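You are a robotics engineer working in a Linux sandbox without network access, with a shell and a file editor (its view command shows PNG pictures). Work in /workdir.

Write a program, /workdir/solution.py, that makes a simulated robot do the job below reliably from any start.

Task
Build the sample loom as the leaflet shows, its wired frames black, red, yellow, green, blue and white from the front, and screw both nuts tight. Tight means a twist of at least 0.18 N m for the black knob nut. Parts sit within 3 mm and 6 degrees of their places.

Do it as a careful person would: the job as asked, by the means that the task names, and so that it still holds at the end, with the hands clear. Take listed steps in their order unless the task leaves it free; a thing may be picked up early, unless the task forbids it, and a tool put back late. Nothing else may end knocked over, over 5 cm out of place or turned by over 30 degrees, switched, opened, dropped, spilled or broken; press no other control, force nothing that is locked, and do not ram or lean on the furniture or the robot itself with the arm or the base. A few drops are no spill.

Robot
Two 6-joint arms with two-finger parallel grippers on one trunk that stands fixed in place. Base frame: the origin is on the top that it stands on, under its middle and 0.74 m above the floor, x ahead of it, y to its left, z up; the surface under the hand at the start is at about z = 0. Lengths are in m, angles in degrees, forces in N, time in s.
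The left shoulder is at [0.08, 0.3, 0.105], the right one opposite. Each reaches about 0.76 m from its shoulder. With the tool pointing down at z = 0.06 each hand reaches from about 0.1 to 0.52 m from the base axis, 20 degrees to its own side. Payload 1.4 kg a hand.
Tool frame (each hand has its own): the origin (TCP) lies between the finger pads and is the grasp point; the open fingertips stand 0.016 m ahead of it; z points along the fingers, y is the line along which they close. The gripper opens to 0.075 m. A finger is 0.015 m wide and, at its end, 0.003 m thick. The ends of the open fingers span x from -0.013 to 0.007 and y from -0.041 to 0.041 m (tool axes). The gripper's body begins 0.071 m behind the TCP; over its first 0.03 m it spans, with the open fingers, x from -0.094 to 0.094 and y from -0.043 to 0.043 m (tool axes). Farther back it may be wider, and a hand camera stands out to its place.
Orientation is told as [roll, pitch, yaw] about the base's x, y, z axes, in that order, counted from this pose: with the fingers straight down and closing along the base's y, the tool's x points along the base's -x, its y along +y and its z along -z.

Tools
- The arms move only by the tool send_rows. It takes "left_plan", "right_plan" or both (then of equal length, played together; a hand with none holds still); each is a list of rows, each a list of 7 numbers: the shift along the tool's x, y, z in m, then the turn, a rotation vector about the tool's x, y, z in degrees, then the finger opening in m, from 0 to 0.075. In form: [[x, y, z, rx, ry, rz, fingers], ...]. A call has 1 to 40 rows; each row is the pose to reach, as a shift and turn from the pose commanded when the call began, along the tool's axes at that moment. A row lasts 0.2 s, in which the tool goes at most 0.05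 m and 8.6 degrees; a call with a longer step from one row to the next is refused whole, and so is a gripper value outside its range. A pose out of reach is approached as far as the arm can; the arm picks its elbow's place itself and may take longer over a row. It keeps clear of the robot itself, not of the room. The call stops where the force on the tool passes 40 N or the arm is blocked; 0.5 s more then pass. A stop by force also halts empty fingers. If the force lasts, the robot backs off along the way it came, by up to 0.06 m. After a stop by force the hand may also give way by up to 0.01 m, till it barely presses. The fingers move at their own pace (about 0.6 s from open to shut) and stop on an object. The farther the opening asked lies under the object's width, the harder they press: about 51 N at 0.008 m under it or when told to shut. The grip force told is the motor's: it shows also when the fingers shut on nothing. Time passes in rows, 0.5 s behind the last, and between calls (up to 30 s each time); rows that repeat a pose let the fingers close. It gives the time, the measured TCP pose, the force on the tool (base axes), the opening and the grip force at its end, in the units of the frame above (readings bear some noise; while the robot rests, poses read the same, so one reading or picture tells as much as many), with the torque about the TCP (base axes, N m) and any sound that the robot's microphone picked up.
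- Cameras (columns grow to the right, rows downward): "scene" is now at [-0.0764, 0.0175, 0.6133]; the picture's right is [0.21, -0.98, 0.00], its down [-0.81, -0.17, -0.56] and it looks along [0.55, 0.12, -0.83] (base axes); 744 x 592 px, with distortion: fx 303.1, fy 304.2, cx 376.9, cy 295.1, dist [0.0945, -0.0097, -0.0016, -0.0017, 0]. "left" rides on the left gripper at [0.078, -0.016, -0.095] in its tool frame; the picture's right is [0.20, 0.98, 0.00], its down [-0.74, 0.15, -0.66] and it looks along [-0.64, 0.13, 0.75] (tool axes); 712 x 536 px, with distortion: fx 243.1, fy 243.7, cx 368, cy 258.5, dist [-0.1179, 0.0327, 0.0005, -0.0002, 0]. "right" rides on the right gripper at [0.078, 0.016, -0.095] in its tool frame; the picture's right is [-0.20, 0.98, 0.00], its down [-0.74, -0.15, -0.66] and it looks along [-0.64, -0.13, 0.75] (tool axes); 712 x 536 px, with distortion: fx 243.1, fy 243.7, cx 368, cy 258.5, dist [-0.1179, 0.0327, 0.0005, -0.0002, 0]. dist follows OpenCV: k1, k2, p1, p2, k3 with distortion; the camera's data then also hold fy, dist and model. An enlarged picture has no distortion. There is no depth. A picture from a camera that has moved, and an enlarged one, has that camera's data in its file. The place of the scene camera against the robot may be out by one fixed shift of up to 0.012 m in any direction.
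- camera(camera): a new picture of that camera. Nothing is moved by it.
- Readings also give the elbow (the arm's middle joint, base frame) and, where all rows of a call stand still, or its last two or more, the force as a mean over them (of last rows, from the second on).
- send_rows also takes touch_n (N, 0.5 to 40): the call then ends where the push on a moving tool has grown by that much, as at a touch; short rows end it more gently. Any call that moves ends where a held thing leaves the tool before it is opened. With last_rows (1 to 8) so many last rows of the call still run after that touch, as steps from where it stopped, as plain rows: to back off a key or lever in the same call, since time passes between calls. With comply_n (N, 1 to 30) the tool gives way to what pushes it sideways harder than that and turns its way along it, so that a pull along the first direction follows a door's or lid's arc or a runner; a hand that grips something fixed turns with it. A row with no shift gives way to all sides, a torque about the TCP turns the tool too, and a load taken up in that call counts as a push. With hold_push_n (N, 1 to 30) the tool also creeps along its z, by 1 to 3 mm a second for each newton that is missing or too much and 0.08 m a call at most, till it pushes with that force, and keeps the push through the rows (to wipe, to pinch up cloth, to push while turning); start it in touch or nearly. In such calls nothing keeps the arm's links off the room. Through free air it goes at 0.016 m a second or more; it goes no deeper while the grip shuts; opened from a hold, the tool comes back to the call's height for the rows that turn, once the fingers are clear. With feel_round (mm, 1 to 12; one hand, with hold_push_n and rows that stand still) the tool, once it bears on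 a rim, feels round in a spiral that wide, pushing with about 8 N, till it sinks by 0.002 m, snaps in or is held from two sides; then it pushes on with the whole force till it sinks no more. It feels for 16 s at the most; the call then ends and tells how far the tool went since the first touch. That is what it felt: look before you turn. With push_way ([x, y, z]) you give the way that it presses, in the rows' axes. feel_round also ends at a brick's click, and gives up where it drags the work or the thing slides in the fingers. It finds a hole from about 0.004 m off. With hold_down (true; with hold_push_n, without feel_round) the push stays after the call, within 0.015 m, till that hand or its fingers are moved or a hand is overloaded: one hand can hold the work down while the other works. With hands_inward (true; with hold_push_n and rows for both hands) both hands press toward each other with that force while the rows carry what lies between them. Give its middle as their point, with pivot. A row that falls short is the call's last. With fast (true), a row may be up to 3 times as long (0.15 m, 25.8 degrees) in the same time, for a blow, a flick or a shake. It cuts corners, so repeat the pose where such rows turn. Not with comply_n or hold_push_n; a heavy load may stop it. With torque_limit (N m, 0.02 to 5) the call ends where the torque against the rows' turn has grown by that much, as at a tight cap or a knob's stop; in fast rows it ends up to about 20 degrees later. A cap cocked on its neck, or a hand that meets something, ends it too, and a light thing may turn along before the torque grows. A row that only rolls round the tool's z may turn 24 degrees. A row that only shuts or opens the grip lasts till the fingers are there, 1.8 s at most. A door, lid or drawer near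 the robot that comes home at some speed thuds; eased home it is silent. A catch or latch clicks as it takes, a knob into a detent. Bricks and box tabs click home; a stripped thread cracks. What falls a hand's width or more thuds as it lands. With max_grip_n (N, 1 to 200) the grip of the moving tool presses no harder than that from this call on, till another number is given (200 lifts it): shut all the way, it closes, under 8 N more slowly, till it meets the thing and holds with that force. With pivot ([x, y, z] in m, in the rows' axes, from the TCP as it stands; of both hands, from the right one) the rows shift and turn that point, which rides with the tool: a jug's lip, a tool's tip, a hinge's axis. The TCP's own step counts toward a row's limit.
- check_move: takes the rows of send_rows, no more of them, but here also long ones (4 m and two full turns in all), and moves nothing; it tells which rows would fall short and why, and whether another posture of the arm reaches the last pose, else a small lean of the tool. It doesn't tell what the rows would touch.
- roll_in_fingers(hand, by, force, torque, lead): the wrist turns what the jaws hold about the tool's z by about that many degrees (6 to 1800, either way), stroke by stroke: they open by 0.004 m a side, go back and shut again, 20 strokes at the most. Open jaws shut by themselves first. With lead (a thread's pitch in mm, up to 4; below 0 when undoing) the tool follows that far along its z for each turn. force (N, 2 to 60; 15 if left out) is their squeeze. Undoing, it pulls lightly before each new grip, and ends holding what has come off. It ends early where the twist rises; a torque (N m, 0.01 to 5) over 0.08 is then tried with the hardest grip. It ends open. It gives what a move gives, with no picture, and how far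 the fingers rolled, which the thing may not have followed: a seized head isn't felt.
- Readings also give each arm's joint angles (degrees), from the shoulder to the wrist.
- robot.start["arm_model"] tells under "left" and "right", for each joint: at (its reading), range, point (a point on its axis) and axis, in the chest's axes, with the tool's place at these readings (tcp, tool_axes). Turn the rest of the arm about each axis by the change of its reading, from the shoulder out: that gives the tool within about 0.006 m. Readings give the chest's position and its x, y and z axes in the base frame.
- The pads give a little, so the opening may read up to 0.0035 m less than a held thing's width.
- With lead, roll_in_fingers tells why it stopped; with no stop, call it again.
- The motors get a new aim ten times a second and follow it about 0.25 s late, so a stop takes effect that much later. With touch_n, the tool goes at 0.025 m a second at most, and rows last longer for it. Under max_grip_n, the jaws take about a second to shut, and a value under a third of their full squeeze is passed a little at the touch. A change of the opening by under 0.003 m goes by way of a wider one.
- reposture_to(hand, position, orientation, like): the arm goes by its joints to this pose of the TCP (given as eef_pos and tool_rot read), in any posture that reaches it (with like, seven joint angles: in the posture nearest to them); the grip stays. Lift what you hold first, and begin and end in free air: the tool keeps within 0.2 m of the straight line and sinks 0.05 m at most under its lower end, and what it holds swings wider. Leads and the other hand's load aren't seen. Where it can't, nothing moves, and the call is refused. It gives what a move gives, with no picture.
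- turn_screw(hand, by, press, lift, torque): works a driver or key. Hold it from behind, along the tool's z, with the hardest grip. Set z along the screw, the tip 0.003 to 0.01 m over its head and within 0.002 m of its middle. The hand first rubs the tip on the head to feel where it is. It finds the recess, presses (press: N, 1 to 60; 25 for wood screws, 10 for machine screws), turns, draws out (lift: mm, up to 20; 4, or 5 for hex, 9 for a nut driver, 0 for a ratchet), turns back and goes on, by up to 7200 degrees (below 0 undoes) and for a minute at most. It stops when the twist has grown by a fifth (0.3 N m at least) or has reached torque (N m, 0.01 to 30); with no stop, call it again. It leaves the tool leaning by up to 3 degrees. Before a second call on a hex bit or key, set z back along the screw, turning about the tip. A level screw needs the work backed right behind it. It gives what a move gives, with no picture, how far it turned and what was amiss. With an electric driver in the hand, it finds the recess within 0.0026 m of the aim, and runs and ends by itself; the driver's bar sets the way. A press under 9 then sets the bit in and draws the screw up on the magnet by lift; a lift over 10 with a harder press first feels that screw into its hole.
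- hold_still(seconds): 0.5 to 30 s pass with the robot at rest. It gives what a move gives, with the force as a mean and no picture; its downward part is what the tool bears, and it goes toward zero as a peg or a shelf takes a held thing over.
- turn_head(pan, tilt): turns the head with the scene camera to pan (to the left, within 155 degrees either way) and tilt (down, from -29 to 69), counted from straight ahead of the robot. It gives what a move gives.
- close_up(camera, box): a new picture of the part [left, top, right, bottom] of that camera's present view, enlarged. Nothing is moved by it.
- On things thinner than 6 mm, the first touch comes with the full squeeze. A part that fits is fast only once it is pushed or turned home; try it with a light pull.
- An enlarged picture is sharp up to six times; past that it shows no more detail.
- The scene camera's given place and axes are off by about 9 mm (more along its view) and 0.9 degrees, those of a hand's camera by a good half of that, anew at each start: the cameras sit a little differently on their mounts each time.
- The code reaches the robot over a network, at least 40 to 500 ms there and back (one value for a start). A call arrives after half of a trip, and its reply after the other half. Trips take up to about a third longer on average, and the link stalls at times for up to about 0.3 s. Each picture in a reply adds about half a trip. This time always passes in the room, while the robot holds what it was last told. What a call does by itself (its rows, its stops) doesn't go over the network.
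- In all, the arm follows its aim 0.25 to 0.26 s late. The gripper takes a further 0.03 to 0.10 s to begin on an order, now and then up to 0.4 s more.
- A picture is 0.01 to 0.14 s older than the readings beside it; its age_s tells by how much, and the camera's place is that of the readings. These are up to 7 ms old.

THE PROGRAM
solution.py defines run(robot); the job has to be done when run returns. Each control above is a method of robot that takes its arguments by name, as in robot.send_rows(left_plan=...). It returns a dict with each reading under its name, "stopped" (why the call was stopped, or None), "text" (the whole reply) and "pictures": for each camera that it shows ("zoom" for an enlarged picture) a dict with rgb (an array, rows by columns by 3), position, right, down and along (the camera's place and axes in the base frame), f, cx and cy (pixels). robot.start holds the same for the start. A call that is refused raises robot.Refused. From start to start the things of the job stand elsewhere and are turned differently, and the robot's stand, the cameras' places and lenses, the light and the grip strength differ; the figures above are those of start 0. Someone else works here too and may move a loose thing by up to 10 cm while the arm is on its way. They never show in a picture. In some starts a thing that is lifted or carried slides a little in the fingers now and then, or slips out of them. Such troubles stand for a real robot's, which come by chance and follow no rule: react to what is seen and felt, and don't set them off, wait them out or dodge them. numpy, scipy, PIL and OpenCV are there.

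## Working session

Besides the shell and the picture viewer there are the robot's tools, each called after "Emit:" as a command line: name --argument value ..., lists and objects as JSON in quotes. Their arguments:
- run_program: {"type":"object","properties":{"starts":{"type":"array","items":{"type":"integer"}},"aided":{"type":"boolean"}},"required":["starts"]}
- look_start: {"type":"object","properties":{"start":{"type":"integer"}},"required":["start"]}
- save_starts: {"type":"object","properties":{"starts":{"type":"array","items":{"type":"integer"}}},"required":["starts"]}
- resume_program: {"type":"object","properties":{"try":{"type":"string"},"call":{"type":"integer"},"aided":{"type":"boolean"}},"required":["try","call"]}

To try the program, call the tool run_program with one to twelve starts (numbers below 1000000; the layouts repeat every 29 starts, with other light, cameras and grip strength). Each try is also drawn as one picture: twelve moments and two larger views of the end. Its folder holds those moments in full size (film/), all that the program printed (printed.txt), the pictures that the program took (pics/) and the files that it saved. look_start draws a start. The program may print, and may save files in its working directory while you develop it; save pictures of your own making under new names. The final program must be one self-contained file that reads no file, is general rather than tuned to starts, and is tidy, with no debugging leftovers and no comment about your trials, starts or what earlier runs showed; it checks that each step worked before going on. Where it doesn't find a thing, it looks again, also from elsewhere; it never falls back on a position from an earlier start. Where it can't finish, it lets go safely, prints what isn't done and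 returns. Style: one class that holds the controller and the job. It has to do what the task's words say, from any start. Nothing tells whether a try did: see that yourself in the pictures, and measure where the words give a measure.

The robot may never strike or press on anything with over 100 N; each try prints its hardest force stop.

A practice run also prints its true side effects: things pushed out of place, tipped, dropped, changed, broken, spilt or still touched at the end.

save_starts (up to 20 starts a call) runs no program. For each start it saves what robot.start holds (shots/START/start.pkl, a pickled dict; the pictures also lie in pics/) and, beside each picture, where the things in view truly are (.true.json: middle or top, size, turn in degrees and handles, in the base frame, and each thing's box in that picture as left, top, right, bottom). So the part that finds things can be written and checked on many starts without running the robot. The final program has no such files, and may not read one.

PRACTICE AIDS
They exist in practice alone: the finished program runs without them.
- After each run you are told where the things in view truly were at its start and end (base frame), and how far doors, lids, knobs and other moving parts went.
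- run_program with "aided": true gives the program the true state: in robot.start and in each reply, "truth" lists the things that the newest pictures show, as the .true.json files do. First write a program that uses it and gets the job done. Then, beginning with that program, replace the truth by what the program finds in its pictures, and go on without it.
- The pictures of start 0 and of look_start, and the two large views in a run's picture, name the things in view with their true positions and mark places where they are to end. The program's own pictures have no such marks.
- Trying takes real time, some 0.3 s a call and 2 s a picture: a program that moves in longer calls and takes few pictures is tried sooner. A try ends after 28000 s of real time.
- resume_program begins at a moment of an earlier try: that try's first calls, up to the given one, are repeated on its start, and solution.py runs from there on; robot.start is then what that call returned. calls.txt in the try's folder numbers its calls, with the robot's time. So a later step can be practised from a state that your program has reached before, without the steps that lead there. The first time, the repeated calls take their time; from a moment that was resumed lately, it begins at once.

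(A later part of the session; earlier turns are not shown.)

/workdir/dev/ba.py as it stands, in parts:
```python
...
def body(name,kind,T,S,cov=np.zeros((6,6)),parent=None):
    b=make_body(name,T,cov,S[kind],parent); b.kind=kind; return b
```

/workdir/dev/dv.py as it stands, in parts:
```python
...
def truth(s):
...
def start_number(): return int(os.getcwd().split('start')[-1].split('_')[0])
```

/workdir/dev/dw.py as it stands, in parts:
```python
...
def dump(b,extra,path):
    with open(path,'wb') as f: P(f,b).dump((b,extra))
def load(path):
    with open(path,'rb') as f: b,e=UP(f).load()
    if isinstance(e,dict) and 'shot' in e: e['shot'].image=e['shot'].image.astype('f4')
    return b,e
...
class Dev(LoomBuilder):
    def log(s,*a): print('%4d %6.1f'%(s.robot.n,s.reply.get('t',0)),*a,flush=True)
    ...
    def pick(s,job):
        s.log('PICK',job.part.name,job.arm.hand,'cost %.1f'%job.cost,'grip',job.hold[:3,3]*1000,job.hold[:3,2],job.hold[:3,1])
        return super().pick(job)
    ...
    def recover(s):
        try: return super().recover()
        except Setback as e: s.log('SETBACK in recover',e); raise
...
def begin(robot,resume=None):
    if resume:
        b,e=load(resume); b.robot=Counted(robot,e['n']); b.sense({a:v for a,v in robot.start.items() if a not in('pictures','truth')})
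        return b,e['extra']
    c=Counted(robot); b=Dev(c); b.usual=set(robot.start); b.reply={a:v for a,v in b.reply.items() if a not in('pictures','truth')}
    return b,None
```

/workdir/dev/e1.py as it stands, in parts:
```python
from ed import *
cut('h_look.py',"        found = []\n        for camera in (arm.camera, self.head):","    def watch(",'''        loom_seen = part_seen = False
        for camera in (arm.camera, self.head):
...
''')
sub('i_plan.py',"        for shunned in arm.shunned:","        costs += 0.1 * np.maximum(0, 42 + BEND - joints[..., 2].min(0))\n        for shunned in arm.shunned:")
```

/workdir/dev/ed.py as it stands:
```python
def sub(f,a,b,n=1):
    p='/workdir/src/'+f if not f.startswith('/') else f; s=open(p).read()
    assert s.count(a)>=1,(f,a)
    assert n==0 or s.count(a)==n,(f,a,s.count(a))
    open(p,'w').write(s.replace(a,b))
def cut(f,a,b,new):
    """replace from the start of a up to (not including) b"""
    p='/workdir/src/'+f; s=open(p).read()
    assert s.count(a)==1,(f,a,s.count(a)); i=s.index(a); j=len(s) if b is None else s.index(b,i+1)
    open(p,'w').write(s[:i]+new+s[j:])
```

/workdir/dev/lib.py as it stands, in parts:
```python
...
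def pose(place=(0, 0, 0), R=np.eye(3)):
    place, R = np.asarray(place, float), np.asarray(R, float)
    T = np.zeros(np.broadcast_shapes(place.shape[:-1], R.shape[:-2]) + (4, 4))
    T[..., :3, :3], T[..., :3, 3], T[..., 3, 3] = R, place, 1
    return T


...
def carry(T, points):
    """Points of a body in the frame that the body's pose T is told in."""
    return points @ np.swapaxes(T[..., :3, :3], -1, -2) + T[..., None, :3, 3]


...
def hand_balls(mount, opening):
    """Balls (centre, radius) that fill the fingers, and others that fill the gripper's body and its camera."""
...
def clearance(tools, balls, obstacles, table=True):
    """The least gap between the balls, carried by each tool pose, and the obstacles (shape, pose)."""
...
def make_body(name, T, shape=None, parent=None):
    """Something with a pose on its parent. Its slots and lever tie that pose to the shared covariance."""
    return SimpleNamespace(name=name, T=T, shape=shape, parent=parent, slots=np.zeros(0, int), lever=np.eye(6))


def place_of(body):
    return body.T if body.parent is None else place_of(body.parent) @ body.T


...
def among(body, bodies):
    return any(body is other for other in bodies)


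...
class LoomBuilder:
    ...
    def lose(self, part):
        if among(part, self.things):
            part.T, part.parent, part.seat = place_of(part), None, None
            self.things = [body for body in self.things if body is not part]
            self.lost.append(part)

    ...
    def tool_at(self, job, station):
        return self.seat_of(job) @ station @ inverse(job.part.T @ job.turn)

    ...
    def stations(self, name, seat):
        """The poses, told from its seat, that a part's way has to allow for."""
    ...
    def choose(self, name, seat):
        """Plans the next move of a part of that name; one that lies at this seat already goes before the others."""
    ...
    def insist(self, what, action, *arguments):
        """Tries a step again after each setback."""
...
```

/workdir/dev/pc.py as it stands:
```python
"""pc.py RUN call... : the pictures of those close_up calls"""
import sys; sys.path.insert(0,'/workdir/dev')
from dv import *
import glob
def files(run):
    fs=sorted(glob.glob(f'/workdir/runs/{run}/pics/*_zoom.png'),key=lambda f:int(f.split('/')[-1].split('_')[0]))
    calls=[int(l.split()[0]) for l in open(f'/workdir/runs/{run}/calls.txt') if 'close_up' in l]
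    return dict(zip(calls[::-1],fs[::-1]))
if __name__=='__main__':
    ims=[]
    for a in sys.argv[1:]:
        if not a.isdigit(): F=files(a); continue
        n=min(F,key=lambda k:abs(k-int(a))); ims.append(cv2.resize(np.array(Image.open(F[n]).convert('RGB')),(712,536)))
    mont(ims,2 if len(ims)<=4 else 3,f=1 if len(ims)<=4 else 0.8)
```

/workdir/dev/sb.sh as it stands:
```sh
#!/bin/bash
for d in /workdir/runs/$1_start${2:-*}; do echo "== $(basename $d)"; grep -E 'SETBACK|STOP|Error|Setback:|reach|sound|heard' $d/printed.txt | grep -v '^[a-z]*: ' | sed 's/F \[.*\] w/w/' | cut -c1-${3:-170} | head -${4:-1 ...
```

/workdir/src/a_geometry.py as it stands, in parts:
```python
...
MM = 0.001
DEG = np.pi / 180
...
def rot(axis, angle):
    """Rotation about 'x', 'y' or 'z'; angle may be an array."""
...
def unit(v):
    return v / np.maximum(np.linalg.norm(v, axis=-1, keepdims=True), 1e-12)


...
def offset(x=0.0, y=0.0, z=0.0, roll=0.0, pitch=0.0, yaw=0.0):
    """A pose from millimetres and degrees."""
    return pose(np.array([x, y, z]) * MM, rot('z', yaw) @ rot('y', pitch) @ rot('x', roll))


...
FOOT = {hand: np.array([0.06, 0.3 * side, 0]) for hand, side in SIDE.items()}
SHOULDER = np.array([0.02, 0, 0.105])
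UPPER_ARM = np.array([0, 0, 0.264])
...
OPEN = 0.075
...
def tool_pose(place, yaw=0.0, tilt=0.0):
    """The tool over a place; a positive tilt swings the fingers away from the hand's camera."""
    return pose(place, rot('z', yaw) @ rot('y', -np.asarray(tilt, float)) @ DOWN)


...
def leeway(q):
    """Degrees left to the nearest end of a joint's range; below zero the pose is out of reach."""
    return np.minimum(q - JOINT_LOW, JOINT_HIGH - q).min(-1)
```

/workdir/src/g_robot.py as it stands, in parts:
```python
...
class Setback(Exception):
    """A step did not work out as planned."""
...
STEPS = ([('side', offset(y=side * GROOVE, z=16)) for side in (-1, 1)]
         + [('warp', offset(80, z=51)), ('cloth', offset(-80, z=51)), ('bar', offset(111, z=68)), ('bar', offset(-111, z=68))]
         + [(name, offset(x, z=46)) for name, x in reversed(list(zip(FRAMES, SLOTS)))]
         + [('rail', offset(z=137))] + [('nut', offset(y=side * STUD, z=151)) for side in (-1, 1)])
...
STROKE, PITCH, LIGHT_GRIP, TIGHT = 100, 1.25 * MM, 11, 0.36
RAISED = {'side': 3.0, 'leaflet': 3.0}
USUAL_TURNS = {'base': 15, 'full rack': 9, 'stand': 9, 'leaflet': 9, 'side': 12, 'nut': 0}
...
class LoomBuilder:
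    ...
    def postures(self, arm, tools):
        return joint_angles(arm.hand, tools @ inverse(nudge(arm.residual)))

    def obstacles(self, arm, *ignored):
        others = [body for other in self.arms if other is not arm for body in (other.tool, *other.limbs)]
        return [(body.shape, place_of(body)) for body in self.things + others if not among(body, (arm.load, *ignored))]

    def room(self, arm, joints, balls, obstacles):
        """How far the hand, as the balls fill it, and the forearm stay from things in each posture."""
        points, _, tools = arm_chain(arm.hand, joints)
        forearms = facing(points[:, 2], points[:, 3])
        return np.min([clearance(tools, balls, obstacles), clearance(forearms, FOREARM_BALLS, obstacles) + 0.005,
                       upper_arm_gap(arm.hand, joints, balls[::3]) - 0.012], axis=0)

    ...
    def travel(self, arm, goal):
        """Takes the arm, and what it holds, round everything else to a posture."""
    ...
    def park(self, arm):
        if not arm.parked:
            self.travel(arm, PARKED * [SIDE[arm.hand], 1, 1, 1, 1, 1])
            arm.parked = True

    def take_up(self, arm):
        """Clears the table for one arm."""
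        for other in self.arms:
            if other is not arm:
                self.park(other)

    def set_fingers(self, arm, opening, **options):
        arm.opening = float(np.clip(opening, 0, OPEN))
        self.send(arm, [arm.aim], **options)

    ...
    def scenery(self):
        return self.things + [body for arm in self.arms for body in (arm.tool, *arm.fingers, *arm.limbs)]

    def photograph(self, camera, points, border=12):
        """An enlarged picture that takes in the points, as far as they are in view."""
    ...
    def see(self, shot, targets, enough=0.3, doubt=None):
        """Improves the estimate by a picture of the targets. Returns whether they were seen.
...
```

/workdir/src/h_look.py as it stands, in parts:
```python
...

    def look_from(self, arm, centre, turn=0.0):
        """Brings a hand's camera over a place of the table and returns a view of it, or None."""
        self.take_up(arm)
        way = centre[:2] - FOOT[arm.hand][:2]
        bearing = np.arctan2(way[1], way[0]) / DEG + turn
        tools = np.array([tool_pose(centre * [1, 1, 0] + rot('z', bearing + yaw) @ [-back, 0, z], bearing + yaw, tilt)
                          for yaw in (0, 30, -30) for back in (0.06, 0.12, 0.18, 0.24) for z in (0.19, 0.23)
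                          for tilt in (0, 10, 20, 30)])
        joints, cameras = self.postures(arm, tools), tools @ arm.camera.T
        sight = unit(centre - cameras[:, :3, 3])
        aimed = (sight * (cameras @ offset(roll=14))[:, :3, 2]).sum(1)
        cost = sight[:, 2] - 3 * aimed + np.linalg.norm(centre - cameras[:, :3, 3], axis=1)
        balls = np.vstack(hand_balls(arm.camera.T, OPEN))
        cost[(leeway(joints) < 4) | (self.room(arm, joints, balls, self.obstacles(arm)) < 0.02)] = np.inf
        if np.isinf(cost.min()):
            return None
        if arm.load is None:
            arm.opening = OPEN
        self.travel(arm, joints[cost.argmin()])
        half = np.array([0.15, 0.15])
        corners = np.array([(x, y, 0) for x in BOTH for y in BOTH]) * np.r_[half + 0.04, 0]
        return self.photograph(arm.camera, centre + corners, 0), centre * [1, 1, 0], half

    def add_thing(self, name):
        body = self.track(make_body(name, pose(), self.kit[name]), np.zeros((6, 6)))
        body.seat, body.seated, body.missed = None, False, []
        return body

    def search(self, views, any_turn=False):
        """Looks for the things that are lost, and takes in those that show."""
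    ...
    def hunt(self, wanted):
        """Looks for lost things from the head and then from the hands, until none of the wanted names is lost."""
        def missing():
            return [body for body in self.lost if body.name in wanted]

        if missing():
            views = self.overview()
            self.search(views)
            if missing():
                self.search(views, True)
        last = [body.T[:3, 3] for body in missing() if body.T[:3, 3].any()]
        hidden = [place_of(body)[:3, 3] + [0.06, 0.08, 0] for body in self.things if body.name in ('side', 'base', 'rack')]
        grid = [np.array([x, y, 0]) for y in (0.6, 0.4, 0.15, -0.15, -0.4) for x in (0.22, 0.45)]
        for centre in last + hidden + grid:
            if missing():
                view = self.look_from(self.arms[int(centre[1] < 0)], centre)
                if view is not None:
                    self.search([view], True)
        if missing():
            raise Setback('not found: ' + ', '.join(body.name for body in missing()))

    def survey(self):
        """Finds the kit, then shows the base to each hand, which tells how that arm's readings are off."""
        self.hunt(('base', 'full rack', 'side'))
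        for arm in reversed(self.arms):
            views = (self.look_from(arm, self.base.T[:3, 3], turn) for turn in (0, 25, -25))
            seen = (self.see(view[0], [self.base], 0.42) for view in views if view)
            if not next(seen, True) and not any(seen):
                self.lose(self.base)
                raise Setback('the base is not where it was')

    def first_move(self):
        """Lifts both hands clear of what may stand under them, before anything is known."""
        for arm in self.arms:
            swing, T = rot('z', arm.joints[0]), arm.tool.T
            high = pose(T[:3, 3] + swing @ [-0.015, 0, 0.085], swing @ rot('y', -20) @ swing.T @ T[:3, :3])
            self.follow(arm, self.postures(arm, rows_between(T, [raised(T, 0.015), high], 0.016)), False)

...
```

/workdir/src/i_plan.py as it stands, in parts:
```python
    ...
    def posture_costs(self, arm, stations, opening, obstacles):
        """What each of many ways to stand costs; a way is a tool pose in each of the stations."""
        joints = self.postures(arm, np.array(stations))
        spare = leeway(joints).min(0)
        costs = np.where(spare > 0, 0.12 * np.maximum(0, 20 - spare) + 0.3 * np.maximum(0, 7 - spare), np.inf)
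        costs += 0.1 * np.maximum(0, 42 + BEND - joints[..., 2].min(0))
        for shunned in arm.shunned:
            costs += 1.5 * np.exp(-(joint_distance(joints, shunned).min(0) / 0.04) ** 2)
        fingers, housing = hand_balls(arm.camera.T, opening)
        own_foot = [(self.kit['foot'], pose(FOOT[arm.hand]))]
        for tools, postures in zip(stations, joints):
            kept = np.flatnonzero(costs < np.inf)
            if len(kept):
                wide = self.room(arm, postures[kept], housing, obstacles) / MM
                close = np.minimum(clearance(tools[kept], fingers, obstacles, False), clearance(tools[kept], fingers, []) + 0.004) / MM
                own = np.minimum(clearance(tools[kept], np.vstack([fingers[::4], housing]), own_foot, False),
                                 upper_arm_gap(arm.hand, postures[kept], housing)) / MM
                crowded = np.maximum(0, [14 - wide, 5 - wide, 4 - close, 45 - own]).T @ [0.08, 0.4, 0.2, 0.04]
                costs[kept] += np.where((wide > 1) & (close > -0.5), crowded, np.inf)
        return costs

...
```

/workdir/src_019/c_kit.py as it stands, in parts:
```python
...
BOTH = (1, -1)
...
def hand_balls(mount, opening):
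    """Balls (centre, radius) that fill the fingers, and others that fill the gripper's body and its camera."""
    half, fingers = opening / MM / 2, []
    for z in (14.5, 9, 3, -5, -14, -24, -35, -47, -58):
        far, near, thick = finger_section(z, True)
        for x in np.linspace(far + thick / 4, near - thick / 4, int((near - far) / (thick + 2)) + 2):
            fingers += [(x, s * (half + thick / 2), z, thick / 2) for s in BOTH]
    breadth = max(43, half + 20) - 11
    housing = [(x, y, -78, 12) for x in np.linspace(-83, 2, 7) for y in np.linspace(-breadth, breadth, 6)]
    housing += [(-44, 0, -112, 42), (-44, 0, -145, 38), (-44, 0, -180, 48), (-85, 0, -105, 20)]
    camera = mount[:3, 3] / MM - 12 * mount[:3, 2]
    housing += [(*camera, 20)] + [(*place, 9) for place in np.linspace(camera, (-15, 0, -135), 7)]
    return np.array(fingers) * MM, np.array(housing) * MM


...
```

```bash
cd /workdir && cat > dev/q8.py <<'E'
import sys; sys.path.insert(0,'/workdir/dev')
from dw import *
import re,collections
from scipy.optimize import minimize
out=pickle.load(open('/workdir/runs/025_start0/probe.pkl','rb'))
out=[(T,t) for T,t in out if 'row 1' not in t and ('body' in t or 'every' in t)]
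T=np.array([t for t,_ in out]); bad=np.array(["body" in t for _,t in out]); print(len(T),bad.sum())
r=np.hypot(T[:,0,3],T[:,1,3])*1000
for lo in range(60,140,10):
    m=(r>=lo)&(r<lo+10); print(lo,m.sum(),bad[m].sum(),end=' | ')
print()
b,_=load(sorted(glob.glob('/workdir/runs/024_start93/state_s3_*.pkl'))[0])
fi,ho=hand_balls(b.arms[0].camera.T,0.045); mast=[(b.kit['mast'],pose())]
def best(v,name,show=True):
    ts=np.sort(v); e=[((v<t)!=bad).sum() for t in ts]; k=int(np.argmin(e))
    return e[k],name,'thr %.0f'%(ts[k]*1000),'max bad %.0f'%(v[bad].max()*1000),'min good %.0f'%(v[~bad].min()*1000)
R=[best(clearance(T,fi,mast,False),'fingers'),best(clearance(T,ho,mast,False),'housing'),best(clearance(T,np.vstack([fi,ho]),mast,False),'both')]
print(R)
sets={'f':fi,'fh':np.vstack([fi,ho[:42]]),'all':np.vstack([fi,ho])}
for x in(0,-.022,-.044): sets['axis%g'%x]=np.array([(x,0,z,0) for z in np.linspace(0,-.16,17)])
sets['slant']=np.array([(-.044*s,0,-.16*s,0) for s in np.linspace(0,1,17)])
R=[]
for nm,B in sets.items():
  P=carry(T,B[:,:3])
  for x in(0,-.02,-.04):
   for lo in(0,.03,.06,.105):
    for hi in(0,.03,.06,.105,.15,.2,.4):
      if hi>=lo: R.append(best((np.linalg.norm(P-np.stack([x+0*P[...,2],0*P[...,2],P[...,2].clip(lo,hi)],-1),axis=-1)-B[:,3]).min(1),f'{nm} x{x} z{lo}..{hi}'))
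for a in sorted(R)[:8]: print(a)
E
python3 dev/q8.py
```

```text
394 253
60 57 55 | 70 71 66 | 80 47 38 | 90 46 28 | 100 53 26 | 110 42 22 | 120 54 12 | 130 24 6 | 
[(np.int64(65), 'fingers', 'thr 14', 'max bad 61', 'min good -4'), (np.int64(84), 'housing', 'thr 20', 'max bad 54', 'min good -26'), (np.int64(58), 'both', 'thr 9', 'max bad 26', 'min good -26')]
(np.int64(44), 'all x0 z0..0.06', 'thr 60', 'max bad 82', 'min good 35')
(np.int64(44), 'all x0 z0.03..0.06', 'thr 61', 'max bad 82', 'min good 35')
(np.int64(47), 'all x0 z0.06..0.06', 'thr 59', 'max bad 82', 'min good 35')
(np.int64(50), 'all x-0.02 z0..0.06', 'thr 69', 'max bad 92', 'min good 43')
(np.int64(51), 'all x-0.02 z0.03..0.06', 'thr 67', 'max bad 92', 'min good 43')
(np.int64(52), 'all x-0.02 z0.06..0.06', 'thr 71', 'max bad 92', 'min good 43')
(np.int64(53), 'f x-0.02 z0..0.06', 'thr 79', 'max bad 123', 'min good 52')
(np.int64(53), 'f x-0.02 z0.03..0.06', 'thr 79', 'max bad 123', 'min good 52')
```

```bash
cd /workdir && cp -r src src_024 && cat > dev/e2.py <<'E'
from ed import *
sub('c_kit.py',"    housing += [(-44, 0, -112, 42)","    housing += [(x, s * (half + 15), -63, 8) for x in np.linspace(-83, 6, 9) for s in BOTH]\n    housing += [(-44, 0, -112, 42)")
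sub('i_plan.py',"""                crowded = np.maximum(0, [14 - wide, 5 - wide, 4 - close, 45 - own]).T @ [0.08, 0.4, 0.2, 0.04]
""","""                trunk = np.linalg.norm(carry(tools[kept], np.vstack([fingers, housing])[:, :3]) - TRUNK, axis=-1).min(1) / MM
                crowded = np.maximum(0, [14 - wide, 5 - wide, 4 - close, 45 - own, 88 - trunk]).T @ [0.08, 0.4, 0.2, 0.04, 0.07]
""")
sub('a_geometry.py',"SHOULDER = ","TRUNK = np.array([0, 0, 0.045])\nSHOULDER = ")
cut('h_look.py',"    def look_from(","    def add_thing(",'''    def look_from(self, arm, centre, earlier=()):
        """Brings a hand's camera over a place, from another side than in the earlier pictures. Returns a picture or None."""
        self.take_up(arm)
        way = centre[:2] - FOOT[arm.hand][:2]
        yaw, back, z, tilt = np.array(list(itertools.product(
            range(-90, 91, 30), (0, 0.06, 0.12, 0.18, 0.24), (0.19, 0.23), (-15, 0, 10, 20, 30)))).T
        bearing = np.arctan2(way[1], way[0]) / DEG + yaw
        tools = tool_pose(centre * [1, 1, 0] - rot('z', bearing)[..., 0] * back[:, None] + np.outer(z, [0, 0, 1]), bearing, tilt)
        joints, cameras = self.postures(arm, tools), tools @ arm.camera.T
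        sight = unit(centre - cameras[:, :3, 3])
        aimed = (sight * (cameras @ offset(roll=14))[:, :3, 2]).sum(1)
        cost = sight[:, 2] - 3 * aimed + np.linalg.norm(centre - cameras[:, :3, 3], axis=1) + np.abs(yaw) / 1000
        for shot in earlier:
            cost += 0.8 * np.exp(7 * (sight @ unit(centre - place_of(shot.camera)[:3, 3]) - 1))
        balls = np.vstack(hand_balls(arm.camera.T, OPEN))
        cost[(leeway(joints) < 4) | (self.room(arm, joints, balls, self.obstacles(arm)) < 0.02)] = np.inf
        if np.isinf(cost.min()):
            return None
        if arm.load is None:
            arm.opening = OPEN
        self.travel(arm, joints[cost.argmin()])
        return self.photograph(arm.camera, centre + SURROUNDINGS, 0)

    def freeze(self, shot):
        """Fixes a picture's camera and scenery as they stand now, so that it stays true when the arms move on."""
        self.see(shot, [body for body in self.things if among(body, self.marks) or body.name in ('rack', 'stand')])
        shot.camera = make_body(shot.camera.name, place_of(shot.camera))
        shot.scenery = [make_body(body.name, place_of(body), body.shape) for body in self.scenery()]
        return shot

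    def look_round(self, centre):
        """Pictures of a place from the head and, from several sides, from the hands."""
        for arm in self.arms:
            self.park(arm)
        shots = [self.freeze(self.photograph(self.head, centre + SURROUNDINGS, 0))]
        near, far = self.arms[::1 if centre[1] > 0 else -1]
        for arm in [far] * int(abs(centre[1]) < 0.25) + [near] * 4:
            shot = self.look_from(arm, centre, shots) if len(shots) < 5 else None
            shots += [self.freeze(shot)] if shot else []
        return shots

''')
sub('h_look.py',"""                view = self.look_from(self.arms[int(centre[1] < 0)], centre)
                if view is not None:
                    self.search([view], True)
""","""                shot = self.look_from(self.arms[int(centre[1] < 0)], centre)
                if shot is not None:
                    self.search([(shot, centre * [1, 1, 0], np.array([0.15, 0.15]))], True)
""")
cut('h_look.py',"            views = (self.look_from(arm, self.base.T","    def first_move",'''            earlier = []
            while shot := self.look_from(arm, self.base.T[:3, 3], earlier):
                if self.see(shot, [self.base], 0.42):
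                    break
                earlier.append(self.freeze(shot))
                if len(earlier) == 3:
                    self.lose(self.base)
                    raise Setback('the base is not where it was')

''')
sub('g_robot.py',"RAISED = {","SURROUNDINGS = np.array([(x, y, 0) for x in BOTH for y in BOTH]) * 0.19\nRAISED = {")
E
cd dev && python3 e2.py && python3 build.py && cd .. && python3 --version && cat >> dev/dw.py <<'E'
def dump_shots(b,shots,part,centre,tag):
    os.makedirs('drops',exist_ok=True); out=[]
    for shot in shots:
        sh=SimpleNamespace(**vars(shot)); sh.image=shot.image.astype('u1'); sh.blurred={}; out.append(sh)
    dump(b,dict(shots=out,part=part,centre=centre,truth=getattr(b.robot,'truth',None),n=getattr(b.robot,'n',0)),'drops/%s.pkl'%tag)
class Dropper(Dev):
    """lets go of the load part of the way along its carry, to practise the recovery"""
    drop=None
    def follow(s,arm,path,free=True):
        if s.drop is not None and arm.load is not None and len(path)>10:
            k=max(1,int(len(path)*s.drop)); s.drop=None
            super().follow(arm,path[:k],free); s.log('DROP',arm.load.name,k,len(path),place_of(arm.load)[:3,3]*1000)
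            s.set_fingers(arm,arm.width+0.025); s.set_fingers(arm,0)
            raise Setback('it slipped out of the fingers')
        return super().follow(arm,path,free)
E
cat > solution.py <<'E'
import sys; sys.path.insert(0,'/workdir/dev')
from dw import *
def run(robot):
    b,k=begin(robot,None); b.__class__=Dropper
    s=start_number(); rng=np.random.default_rng(s)
    plan=[[-0.1],[0,-1],[0,-1],[0,1,-2,-8],[0,1,-3,-10],[0,1,2,-4,-7],[0,1,6,7,-12,-13],[0,1,6,-11,-3],[0,1,-9,-5]][s%9]
    try:
        b.insist('rise',b.first_move); b.insist('survey',b.survey)
        for i in plan:
            if i>=0: b.insist(STEPS[i][0],b.fit_part,*STEPS[i]); continue
            i=int(-i); b.drop=rng.uniform(0.35,1.0)
            b.job=None; job=b.choose(*STEPS[i])
            try: b.pick(job); b.travel(job.arm,b.postures(job.arm,b.tool_at(job,b.stations(*STEPS[i])[0])))
            except Setback as e: print(e)
            b.recover(); c=job.part.T[:3,3]*[1,1,0]+[0,0,0.04]
            dump_shots(b,b.look_round(c),job.part,c,job.part.name); b.lost=[x for x in b.lost if x is not job.part]
    except Exception as e:
        print(traceback.format_exc()[-900:])
    print('\n'*40+' '*3000)
E
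```

```text
Python 3.13.15
```

Emit:
run_program --starts '[135,136,137,138,139,140,141,142,143]' --aided true

```text
start 135: the program ran to its end; ended at 134 s after 51 calls; force stops 0; side effects: none; picture: runs/026_start135/film.png
truly, at the start (base frame, m): loom base middle [0.375, 0.227, 0.078], turned -91.0 degrees; loom side frame middle [0.355, 0.624, 0.064], turned -90.0 degrees; loom side frame middle [0.355, 0.572, 0.064], turned -90.0 degrees; red heddle shaft middle [0.457, 0.008, 0.047], turned -90.0 degrees; yellow heddle shaft middle [0.352, 0.008, 0.047], turned -90.0 degrees; green heddle shaft middle [0.492, 0.008, 0.047], turned -90.0 degrees; blue heddle shaft middle [0.422, 0.008, 0.047], turned -90.0 degrees; black reed middle [0.527, 0.008, 0.047], turned -90.0 degrees; white raddle middle [0.387, 0.008, 0.047], turned -90.0 degrees; purple warp beam middle [0.298, -0.043, 0.016], turned -105.0 degrees; bare cloth beam middle [0.156, 0.007, 0.016], turned -39.0 degrees; cross bar middle [0.158, 0.438, 0.008], turned -17.0 degrees; cross bar middle [0.383, 0.447, 0.008], turned -1.0 degrees; top rail middle [0.398, 0.392, 0.006], turned 175.0 degrees; black knob nut middle [0.401, 0.507, 0.008], turned -90.0 degrees; black knob nut middle [0.468, 0.488, 0.008], turned -82.0 degrees
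truly, at the end (base frame, m): loom base middle [0.374, 0.227, 0.078], turned -90.0 degrees; loom side frame middle [0.355, 0.624, 0.064], turned -90.0 degrees; loom side frame middle [0.433, 0.328, 0.034], turned -142.0 degrees; red heddle shaft middle [0.457, 0.008, 0.047], turned -90.0 degrees; yellow heddle shaft middle [0.352, 0.008, 0.047], turned -90.0 degrees; green heddle shaft middle [0.492, 0.008, 0.047], turned -90.0 degrees; blue heddle shaft middle [0.422, 0.008, 0.047], turned -90.0 degrees; black reed middle [0.527, 0.008, 0.047], turned -90.0 degrees; white raddle middle [0.387, 0.008, 0.047], turned -90.0 degrees; purple warp beam middle [0.298, -0.043, 0.016], turned -105.0 degrees; bare cloth beam middle [0.156, 0.007, 0.016], turned -39.0 degrees; cross bar middle [0.158, 0.438, 0.008], turned -17.0 degrees; cross bar middle [0.383, 0.447, 0.008], turned -1.0 degrees; top rail middle [0.398, 0.392, 0.006], turned 175.0 degrees; black knob nut middle [0.401, 0.507, 0.008], turned -90.0 degrees; black knob nut middle [0.468, 0.488, 0.008], turned -82.0 degrees

start 136: the program ran to its end; ended at 204 s after 86 calls; force stops 0; side effects: none; picture: runs/026_start136/film.png
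truly, at the start (base frame, m): loom base middle [0.365, 0.044, 0.078], turned -91.0 degrees; loom side frame middle [0.355, 0.424, 0.064], turned -90.0 degrees; loom side frame middle [0.355, 0.372, 0.064], turned -90.0 degrees; red heddle shaft middle [0.457, -0.192, 0.047], turned -90.0 degrees; yellow heddle shaft middle [0.352, -0.192, 0.047], turned -90.0 degrees; green heddle shaft middle [0.492, -0.192, 0.047], turned -90.0 degrees; blue heddle shaft middle [0.422, -0.192, 0.047], turned -90.0 degrees; black reed middle [0.527, -0.192, 0.047], turned -90.0 degrees; white raddle middle [0.387, -0.192, 0.047], turned -90.0 degrees; purple warp beam middle [0.293, -0.2, 0.016], turned -96.0 degrees; bare cloth beam middle [0.099, -0.124, 0.016], turned -2.0 degrees; cross bar middle [0.125, 0.07, 0.008], turned 60.0 degrees; cross bar middle [0.326, 0.328, 0.008], turned 3.0 degrees; top rail middle [0.249, 0.201, 0.006], turned -2.0 degrees; black knob nut middle [0.304, 0.276, 0.008], turned 123.0 degrees; black knob nut middle [0.442, 0.267, 0.008], turned -107.0 degrees
truly, at the end (base frame, m): loom base middle [0.365, 0.044, 0.078], turned -91.0 degrees; loom side frame middle [0.408, 0.288, 0.067], turned -87.0 degrees; loom side frame middle [0.364, -0.027, 0.074], turned -91.0 degrees; red heddle shaft middle [0.457, -0.192, 0.047], turned -90.0 degrees; yellow heddle shaft middle [0.352, -0.192, 0.047], turned -90.0 degrees; green heddle shaft middle [0.492, -0.192, 0.047], turned -90.0 degrees; blue heddle shaft middle [0.422, -0.192, 0.047], turned -90.0 degrees; black reed middle [0.527, -0.192, 0.047], turned -90.0 degrees; white raddle middle [0.387, -0.192, 0.047], turned -90.0 degrees; purple warp beam middle [0.293, -0.2, 0.016], turned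 -96.0 degrees; bare cloth beam middle [0.099, -0.124, 0.016], turned -2.0 degrees; cross bar middle [0.125, 0.07, 0.008], turned 60.0 degrees; cross bar middle [0.326, 0.328, 0.008], turned 3.0 degrees; top rail middle [0.249, 0.201, 0.006], turned -2.0 degrees; black knob nut middle [0.305, 0.276, 0.008], turned 123.0 degrees; black knob nut middle [0.442, 0.267, 0.008], turned -107.0 degrees

start 137: the program ran to its end; ended at 218 s after 88 calls; force stops 0; side effects: none; picture: runs/026_start137/film.png
truly, at the start (base frame, m): loom base middle [0.374, 0.071, 0.078], turned -90.0 degrees; loom side frame middle [0.363, 0.503, 0.058], turned -92.0 degrees; loom side frame middle [0.355, 0.422, 0.064], turned -90.0 degrees; red heddle shaft middle [0.457, -0.142, 0.047], turned -90.0 degrees; yellow heddle shaft middle [0.352, -0.142, 0.047], turned -90.0 degrees; green heddle shaft middle [0.492, -0.142, 0.047], turned -90.0 degrees; blue heddle shaft middle [0.422, -0.142, 0.047], turned -90.0 degrees; black reed middle [0.527, -0.142, 0.047], turned -90.0 degrees; white raddle middle [0.387, -0.142, 0.047], turned -90.0 degrees; purple warp beam middle [0.248, -0.152, 0.016], turned -93.0 degrees; bare cloth beam middle [0.137, -0.016, 0.016], turned 60.0 degrees; cross bar middle [0.29, 0.312, 0.008], turned -9.0 degrees; cross bar middle [0.298, 0.376, 0.008], turned -7.0 degrees; top rail middle [0.284, 0.25, 0.006], turned 3.0 degrees; black knob nut middle [0.453, 0.274, 0.008], turned -112.0 degrees; black knob nut middle [0.461, 0.326, 0.008], turned -93.0 degrees
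truly, at the end (base frame, m): loom base middle [0.374, 0.071, 0.078], turned -90.0 degrees; loom side frame middle [0.338, 0.066, 0.027], turned -93.0 degrees; loom side frame middle [0.374, -0.002, 0.074], turned -90.0 degrees; red heddle shaft middle [0.457, -0.142, 0.047], turned -90.0 degrees; yellow heddle shaft middle [0.352, -0.142, 0.047], turned -90.0 degrees; green heddle shaft middle [0.492, -0.142, 0.047], turned -90.0 degrees; blue heddle shaft middle [0.422, -0.142, 0.047], turned -90.0 degrees; black reed middle [0.527, -0.142, 0.047], turned -90.0 degrees; white raddle middle [0.387, -0.142, 0.047], turned -90.0 degrees; purple warp beam middle [0.248, -0.152, 0.016], turned -93.0 degrees; bare cloth beam middle [0.137, -0.016, 0.016], turned 60.0 degrees; cross bar middle [0.29, 0.312, 0.008], turned -9.0 degrees; cross bar middle [0.298, 0.376, 0.008], turned -7.0 degrees; top rail middle [0.284, 0.25, 0.006], turned 3.0 degrees; black knob nut middle [0.453, 0.274, 0.008], turned -112.0 degrees; black knob nut middle [0.461, 0.326, 0.008], turned -93.0 degrees

start 138: the program ran to its end; ended at 2427 s after 899 calls; force stops 0; side effects: none; picture: runs/026_start138/film.png
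truly, at the start (base frame, m): loom base middle [0.347, 0.039, 0.078], turned -90.0 degrees; loom side frame middle [0.349, 0.45, 0.058], turned -91.0 degrees; loom side frame middle [0.396, 0.328, 0.058], turned -90.0 degrees; red heddle shaft middle [0.457, -0.192, 0.047], turned -90.0 degrees; yellow heddle shaft middle [0.352, -0.192, 0.047], turned -90.0 degrees; green heddle shaft middle [0.492, -0.192, 0.047], turned -90.0 degrees; blue heddle shaft middle [0.422, -0.192, 0.047], turned -90.0 degrees; black reed middle [0.527, -0.192, 0.047], turned -90.0 degrees; white raddle middle [0.387, -0.192, 0.047], turned -90.0 degrees; purple warp beam middle [0.614, -0.198, 0.016], turned 102.0 degrees; bare cloth beam middle [0.223, -0.208, 0.016], turned -77.0 degrees; cross bar middle [0.285, 0.276, 0.008], turned 10.0 degrees; cross bar middle [0.147, 0.134, 0.008], turned -90.0 degrees; top rail middle [0.375, 0.21, 0.006], turned 176.0 degrees; black knob nut middle [0.434, 0.27, 0.008], turned -93.0 degrees; black knob nut middle [0.511, 0.273, 0.008], turned -82.0 degrees
truly, at the end (base frame, m): loom base middle [0.347, 0.039, 0.078], turned -90.0 degrees; loom side frame middle [0.347, -0.032, 0.074], turned -90.0 degrees; loom side frame middle [0.346, 0.11, 0.074], turned -90.0 degrees; red heddle shaft middle [0.457, -0.192, 0.047], turned -90.0 degrees; yellow heddle shaft middle [0.352, -0.192, 0.047], turned -90.0 degrees; green heddle shaft middle [0.492, -0.192, 0.047], turned -90.0 degrees; blue heddle shaft middle [0.422, -0.192, 0.047], turned -90.0 degrees; black reed middle [0.527, -0.192, 0.047], turned -90.0 degrees; white raddle middle [0.387, -0.192, 0.047], turned -90.0 degrees; purple warp beam middle [0.614, -0.198, 0.016],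 turned 102.0 degrees; bare cloth beam middle [0.223, -0.208, 0.016], turned -77.0 degrees; cross bar middle [0.285, 0.276, 0.008], turned 10.0 degrees; cross bar middle [0.147, 0.134, 0.008], turned -90.0 degrees; top rail middle [0.375, 0.21, 0.006], turned 176.0 degrees; black knob nut middle [0.434, 0.27, 0.008], turned -93.0 degrees; black knob nut middle [0.511, 0.273, 0.008], turned -82.0 degrees

start 139: the program ran to its end; ended at 366 s after 157 calls; force stops 0; side effects: none; picture: runs/026_start139/film.png
truly, at the start (base frame, m): loom base middle [0.387, -0.006, 0.078], turned -86.0 degrees; loom side frame middle [0.355, 0.374, 0.064], turned -90.0 degrees; loom side frame middle [0.347, 0.293, 0.058], turned -90.0 degrees; red heddle shaft middle [0.458, -0.242, 0.047], turned -90.0 degrees; yellow heddle shaft middle [0.353, -0.242, 0.047], turned -90.0 degrees; green heddle shaft middle [0.493, -0.242, 0.047], turned -90.0 degrees; blue heddle shaft middle [0.423, -0.242, 0.047], turned -90.0 degrees; black reed middle [0.528, -0.242, 0.047], turned -90.0 degrees; white raddle middle [0.388, -0.242, 0.047], turned -90.0 degrees; purple warp beam middle [0.273, -0.23, 0.016], turned -86.0 degrees; bare cloth beam middle [0.144, -0.157, 0.016], turned 0.0 degrees; cross bar middle [0.143, 0.079, 0.008], turned -78.0 degrees; cross bar middle [0.292, 0.237, 0.008], turned -169.0 degrees; top rail middle [0.343, 0.163, 0.006], turned 5.0 degrees; black knob nut middle [0.419, 0.228, 0.008], turned 91.0 degrees; black knob nut middle [0.496, 0.227, 0.008], turned 79.0 degrees
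truly, at the end (base frame, m): loom base middle [0.387, -0.006, 0.078], turned -86.0 degrees; loom side frame middle [0.382, 0.064, 0.074], turned -86.0 degrees; loom side frame middle [0.392, -0.077, 0.074], turned -86.0 degrees; red heddle shaft middle [0.334, -0.006, 0.059], turned -39.0 degrees; yellow heddle shaft middle [0.353, -0.242, 0.047], turned -90.0 degrees; green heddle shaft middle [0.493, -0.242, 0.047], turned -90.0 degrees; blue heddle shaft middle [0.423, -0.242, 0.047], turned -90.0 degrees; black reed middle [0.528, -0.242, 0.047], turned -90.0 degrees; white raddle middle [0.388, -0.242, 0.047], turned -90.0 degrees; purple warp beam middle [0.273, -0.23, 0.016], turned -86.0 degrees; bare cloth beam middle [0.209, -0.11, 0.016], turned -63.0 degrees; cross bar middle [0.143, 0.079, 0.008], turned -78.0 degrees; cross bar middle [0.292, 0.237, 0.008], turned -169.0 degrees; top rail middle [0.343, 0.163, 0.006], turned 5.0 degrees; black knob nut middle [0.419, 0.228, 0.008], turned 91.0 degrees; black knob nut middle [0.496, 0.227, 0.008], turned 79.0 degrees

start 140: the program ran to its end; ended at 413 s after 236 calls; force stops 0; side effects: none; picture: runs/026_start140/film.png
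truly, at the start (base frame, m): loom base middle [0.374, 0.335, 0.078], turned -86.0 degrees; loom side frame middle [0.343, 0.752, 0.058], turned -90.0 degrees; loom side frame middle [0.355, 0.672, 0.064], turned -90.0 degrees; red heddle shaft middle [0.457, 0.108, 0.047], turned -90.0 degrees; yellow heddle shaft middle [0.352, 0.108, 0.047], turned -90.0 degrees; green heddle shaft middle [0.492, 0.108, 0.047], turned -90.0 degrees; blue heddle shaft middle [0.422, 0.108, 0.047], turned -90.0 degrees; black reed middle [0.527, 0.108, 0.047], turned -90.0 degrees; white raddle middle [0.387, 0.108, 0.047], turned -90.0 degrees; purple warp beam middle [0.29, 0.083, 0.016], turned -82.0 degrees; bare cloth beam middle [0.114, 0.133, 0.016], turned -138.0 degrees; cross bar middle [0.298, 0.566, 0.008], turned 1.0 degrees; cross bar middle [0.151, 0.631, 0.008], turned -175.0 degrees; top rail middle [0.301, 0.515, 0.006], turned 3.0 degrees; black knob nut middle [0.465, 0.515, 0.008], turned -117.0 degrees; black knob nut middle [0.498, 0.597, 0.008], turned -91.0 degrees
truly, at the end (base frame, m): loom base middle [0.374, 0.335, 0.078], turned -86.0 degrees; loom side frame middle [0.369, 0.406, 0.074], turned -86.0 degrees; loom side frame middle [0.38, 0.264, 0.074], turned -86.0 degrees; red heddle shaft middle [0.457, 0.108, 0.047], turned -90.0 degrees; yellow heddle shaft middle [0.352, 0.108, 0.047], turned -90.0 degrees; green heddle shaft middle [0.492, 0.108, 0.047], turned -90.0 degrees; blue heddle shaft middle [0.438, 0.242, 0.085], turned -83.0 degrees; black reed middle [0.527, 0.108, 0.047], turned -90.0 degrees; white raddle middle [0.387, 0.108, 0.047], turned -90.0 degrees; purple warp beam middle [0.454, 0.342, 0.051], turned 94.0 degrees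; bare cloth beam middle [0.114, 0.133, 0.016], turned -138.0 degrees; cross bar middle [0.527, 0.38, 0.008], turned -81.0 degrees; cross bar middle [0.151, 0.631, 0.008], turned -175.0 degrees; top rail middle [0.301, 0.515, 0.006], turned 3.0 degrees; black knob nut middle [0.465, 0.515, 0.008], turned -117.0 degrees; black knob nut middle [0.498, 0.597, 0.008], turned -91.0 degrees

start 141: the program ran to its end; ended at 522 s after 259 calls; force stops 0; side effects: none; picture: runs/026_start141/film.png
truly, at the start (base frame, m): loom base middle [0.361, 0.053, 0.078], turned -91.0 degrees; loom side frame middle [0.369, 0.456, 0.058], turned -91.0 degrees; loom side frame middle [0.355, 0.372, 0.064], turned -90.0 degrees; red heddle shaft middle [0.457, -0.192, 0.047], turned -90.0 degrees; yellow heddle shaft middle [0.352, -0.192, 0.047], turned -90.0 degrees; green heddle shaft middle [0.492, -0.192, 0.047], turned -90.0 degrees; blue heddle shaft middle [0.422, -0.192, 0.047], turned -90.0 degrees; black reed middle [0.527, -0.192, 0.047], turned -90.0 degrees; white raddle middle [0.387, -0.192, 0.047], turned -90.0 degrees; purple warp beam middle [0.276, -0.177, 0.016], turned -97.0 degrees; bare cloth beam middle [0.181, -0.189, 0.016], turned 68.0 degrees; cross bar middle [0.247, 0.278, 0.008], turned 5.0 degrees; cross bar middle [0.144, 0.023, 0.008], turned 70.0 degrees; top rail middle [0.34, 0.207, 0.006], turned 0.0 degrees; black knob nut middle [0.408, 0.29, 0.008], turned -114.0 degrees; black knob nut middle [0.499, 0.273, 0.008], turned 157.0 degrees
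truly, at the end (base frame, m): loom base middle [0.361, 0.053, 0.078], turned -91.0 degrees; loom side frame middle [0.363, 0.123, 0.074], turned -91.0 degrees; loom side frame middle [0.361, -0.019, 0.074], turned -91.0 degrees; red heddle shaft middle [0.457, -0.192, 0.047], turned -90.0 degrees; yellow heddle shaft middle [0.352, -0.192, 0.047], turned -90.0 degrees; green heddle shaft middle [0.492, -0.192, 0.047], turned -90.0 degrees; blue heddle shaft middle [0.386, 0.052, 0.087], turned -91.0 degrees; black reed middle [0.527, -0.192, 0.047], turned -90.0 degrees; white raddle middle [0.404, 0.051, 0.087], turned -91.0 degrees; purple warp beam middle [0.276, -0.177, 0.016], turned -97.0 degrees; bare cloth beam middle [0.181, -0.189, 0.016], turned 68.0 degrees; cross bar middle [0.247, 0.278, 0.008], turned 5.0 degrees; cross bar middle [0.144, 0.023, 0.008], turned 70.0 degrees; top rail middle [0.364, 0.087, 0.136], turned -58.0 degrees; black knob nut middle [0.408, 0.29, 0.008], turned -114.0 degrees; black knob nut middle [0.383, -0.057, 0.024], turned -148.0 degrees

start 142: the program ran to its end; ended at 455 s after 227 calls; force stops 0; side effects: none; picture: runs/026_start142/film.png
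truly, at the start (base frame, m): loom base middle [0.38, 0.046, 0.078], turned -88.0 degrees; loom side frame middle [0.355, 0.424, 0.064], turned -90.0 degrees; loom side frame middle [0.355, 0.372, 0.064], turned -90.0 degrees; red heddle shaft middle [0.457, -0.192, 0.047], turned -90.0 degrees; yellow heddle shaft middle [0.352, -0.192, 0.047], turned -90.0 degrees; green heddle shaft middle [0.492, -0.192, 0.047], turned -90.0 degrees; blue heddle shaft middle [0.422, -0.192, 0.047], turned -90.0 degrees; black reed middle [0.527, -0.192, 0.047], turned -90.0 degrees; white raddle middle [0.387, -0.192, 0.047], turned -90.0 degrees; purple warp beam middle [0.273, -0.196, 0.016], turned -85.0 degrees; bare cloth beam middle [0.106, -0.107, 0.016], turned -7.0 degrees; cross bar middle [0.2, 0.27, 0.008], turned 175.0 degrees; cross bar middle [0.303, 0.329, 0.008], turned -2.0 degrees; top rail middle [0.356, 0.214, 0.006], turned 180.0 degrees; black knob nut middle [0.428, 0.303, 0.008], turned -71.0 degrees; black knob nut middle [0.495, 0.282, 0.008], turned -104.0 degrees
truly, at the end (base frame, m): loom base middle [0.38, 0.046, 0.078], turned -88.0 degrees; loom side frame middle [0.377, 0.117, 0.074], turned -88.0 degrees; loom side frame middle [0.382, -0.025, 0.074], turned -88.0 degrees; red heddle shaft middle [0.457, -0.192, 0.047], turned -90.0 degrees; yellow heddle shaft middle [0.352, -0.192, 0.047], turned -90.0 degrees; green heddle shaft middle [0.49, -0.193, 0.047], turned -90.0 degrees; blue heddle shaft middle [0.422, -0.192, 0.047], turned -90.0 degrees; black reed middle [0.511, -0.111, 0.055], turned -93.0 degrees; white raddle middle [0.421, 0.046, 0.087], turned -88.0 degrees; purple warp beam middle [0.273, -0.196, 0.016], turned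 -85.0 degrees; bare cloth beam middle [0.137, -0.052, 0.016], turned 34.0 degrees; cross bar middle [0.2, 0.27, 0.008], turned 175.0 degrees; cross bar middle [0.303, 0.329, 0.008], turned -2.0 degrees; top rail middle [0.356, 0.214, 0.006], turned 180.0 degrees; black knob nut middle [0.428, 0.303, 0.008], turned -71.0 degrees; black knob nut middle [0.495, 0.282, 0.008], turned -104.0 degrees

start 143: the program ran to its end; ended at 365 s after 159 calls; force stops 0; side effects: none; picture: runs/026_start143/film.png
truly, at the start (base frame, m): loom base middle [0.387, 0.051, 0.078], turned -92.0 degrees; loom side frame middle [0.355, 0.424, 0.064], turned -90.0 degrees; loom side frame middle [0.355, 0.372, 0.064], turned -90.0 degrees; red heddle shaft middle [0.457, -0.192, 0.047], turned -90.0 degrees; yellow heddle shaft middle [0.352, -0.192, 0.047], turned -90.0 degrees; green heddle shaft middle [0.492, -0.192, 0.047], turned -90.0 degrees; blue heddle shaft middle [0.422, -0.192, 0.047], turned -90.0 degrees; black reed middle [0.527, -0.192, 0.047], turned -90.0 degrees; white raddle middle [0.387, -0.192, 0.047], turned -90.0 degrees; purple warp beam middle [0.118, -0.075, 0.016], turned -85.0 degrees; bare cloth beam middle [0.246, -0.328, 0.016], turned -91.0 degrees; cross bar middle [0.305, 0.266, 0.008], turned 0.0 degrees; cross bar middle [0.395, 0.329, 0.008], turned 2.0 degrees; top rail middle [0.321, 0.218, 0.006], turned 0.0 degrees; black knob nut middle [0.483, 0.206, 0.008], turned -70.0 degrees; black knob nut middle [0.511, 0.279, 0.008], turned -22.0 degrees
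truly, at the end (base frame, m): loom base middle [0.387, 0.051, 0.078], turned -92.0 degrees; loom side frame middle [0.391, 0.121, 0.074], turned -92.0 degrees; loom side frame middle [0.385, -0.025, 0.074], turned -92.0 degrees; red heddle shaft middle [0.457, -0.192, 0.047], turned -90.0 degrees; yellow heddle shaft middle [0.293, -0.07, 0.07], turned -96.0 degrees; green heddle shaft middle [0.492, -0.192, 0.047], turned -90.0 degrees; blue heddle shaft middle [0.422, -0.192, 0.047], turned -90.0 degrees; black reed middle [0.527, -0.192, 0.047], turned -90.0 degrees; white raddle middle [0.387, -0.192, 0.047], turned -90.0 degrees; purple warp beam middle [0.118, -0.075, 0.016], turned -85.0 degrees; bare cloth beam middle [0.246, -0.328, 0.016], turned -91.0 degrees; cross bar middle [0.28, 0.06, 0.087], turned -90.0 degrees; cross bar middle [0.395, 0.329, 0.008], turned 2.0 degrees; top rail middle [0.321, 0.218, 0.006], turned 0.0 degrees; black knob nut middle [0.483, 0.206, 0.008], turned -70.0 degrees; black knob nut middle [0.511, 0.279, 0.008], turned -22.0 degrees
```

```bash
cd /workdir; dev/sb.sh 026 '*' 150 5 | grep -v '^== .*$' | head -20; grep -h DROP runs/026_*/printed.txt; ls runs/026_*/drops | tr '\n' ' '; grep 'find warp' runs/026_start138/printed.txt | head -5; python3 - <<'E'
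import sys; sys.path.insert(0,'/workdir/dev')
from dv import *
for s in range(29):
    t=truth(s); print(s,[ (k,(T[:2,3]*1000).round().astype(int).tolist()) for k,T in t if k in('warp','cloth') and (T[0,3]>0.35 or np.hypot(*T[:2,3])<0.11)],end=' ')
E
python3 dev/pc.py 026_start138 9 10 90 100 104 110
```

```text
  33   94.2    . send_rows left 1  w 0.0366 0.0  ('heard', 'thud')
  68  160.8    . send_rows left 1  w 0.0365 0.0  ('heard', 'thud')
  73  169.1    . reposture_to left   w 0.0 38.2 STOP stopped (left hand): the held thing left the tool; the commanded pose is now the measured one ('s
  77  169.1 SETBACK side the part does not show against the loom
 134  332.3 SETBACK side not found: side
 190  485.1 SETBACK side not found: side
 245  639.9 SETBACK side not found: side
  98  212.9    . send_rows left 1  w 0.0466 0.0  ('heard', 'thud')
 133  302.3    . send_rows right 1  w 0.0459 0.0  ('heard', 'thud')
  66  124.5 SETBACK side it is not where it was
 235  459.8    . send_rows left 1  w 0.0517 0.0  ('heard', 'thud')
 165  304.7    . send_rows right 1  w 0.046 0.1  ('heard', 'thud')
  32   93.2 DROP side 20 29 [472.52 278.77 182.21]
  67  159.5 DROP side 13 31 [499.99 277.39 222.57]
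  64  154.7 DROP side 28 31 [348.39 114.08  76.07]
  97  211.6 DROP cloth 12 20 [ 210.76 -112.27  142.61]
 132  301.1 DROP red 20 28 [357.81   8.47 193.72]
 186  318.3 DROP bar 14 18 [483.7  414.11 130.51]
 217  373.1 DROP blue 18 25 [452.27 280.89 229.34]
 199  373.9 DROP rail 29 35 [369.4   80.37 236.74]
 234  458.6 DROP nut 27 28 [371.18 -45.09 179.67]
 164  303.5 DROP black 10 28 [ 541.83 -123.19  142.99]
 202  384.8 DROP cloth 11 28 [132.07 -54.16 114.95]
  95  203.8 DROP yellow 17 29 [339.31 -25.13 164.59]
 134  300.6 DROP bar 26 27 [275.16  56.06 113.31]
runs/026_start135/drops: side.pkl  runs/026_start136/drops: side.pkl  runs/026_start137/drops: side.pkl  runs/026_start139/drops: cloth.pkl red.pkl  runs/026_start140/drops: bar.pkl blue.pkl  runs/026_start141/drops: nut.pkl rail.pkl  runs/026_start142/drops: black.pkl cloth.pkl  runs/026_start143/drops: bar.pkl yellow.pkl    9   21.4   find warp True [ 611.64 -188.5    16.  ] 12.1
0 [] 1 [] 2 [] 3 [] 4 [] 5 [] 6 [('cloth', [75, 24])] 7 [] 8 [] 9 [] 10 [] 11 [] 12 [] 13 [('warp', [660, -47])] 14 [] 15 [] 16 [] 17 [('cloth', [98, -45])] 18 [] 19 [] 20 [] 21 [] 22 [('warp', [614, -198])] 23 [] 24 [] 25 [] 26 [] 27 [] 28 [] 
```

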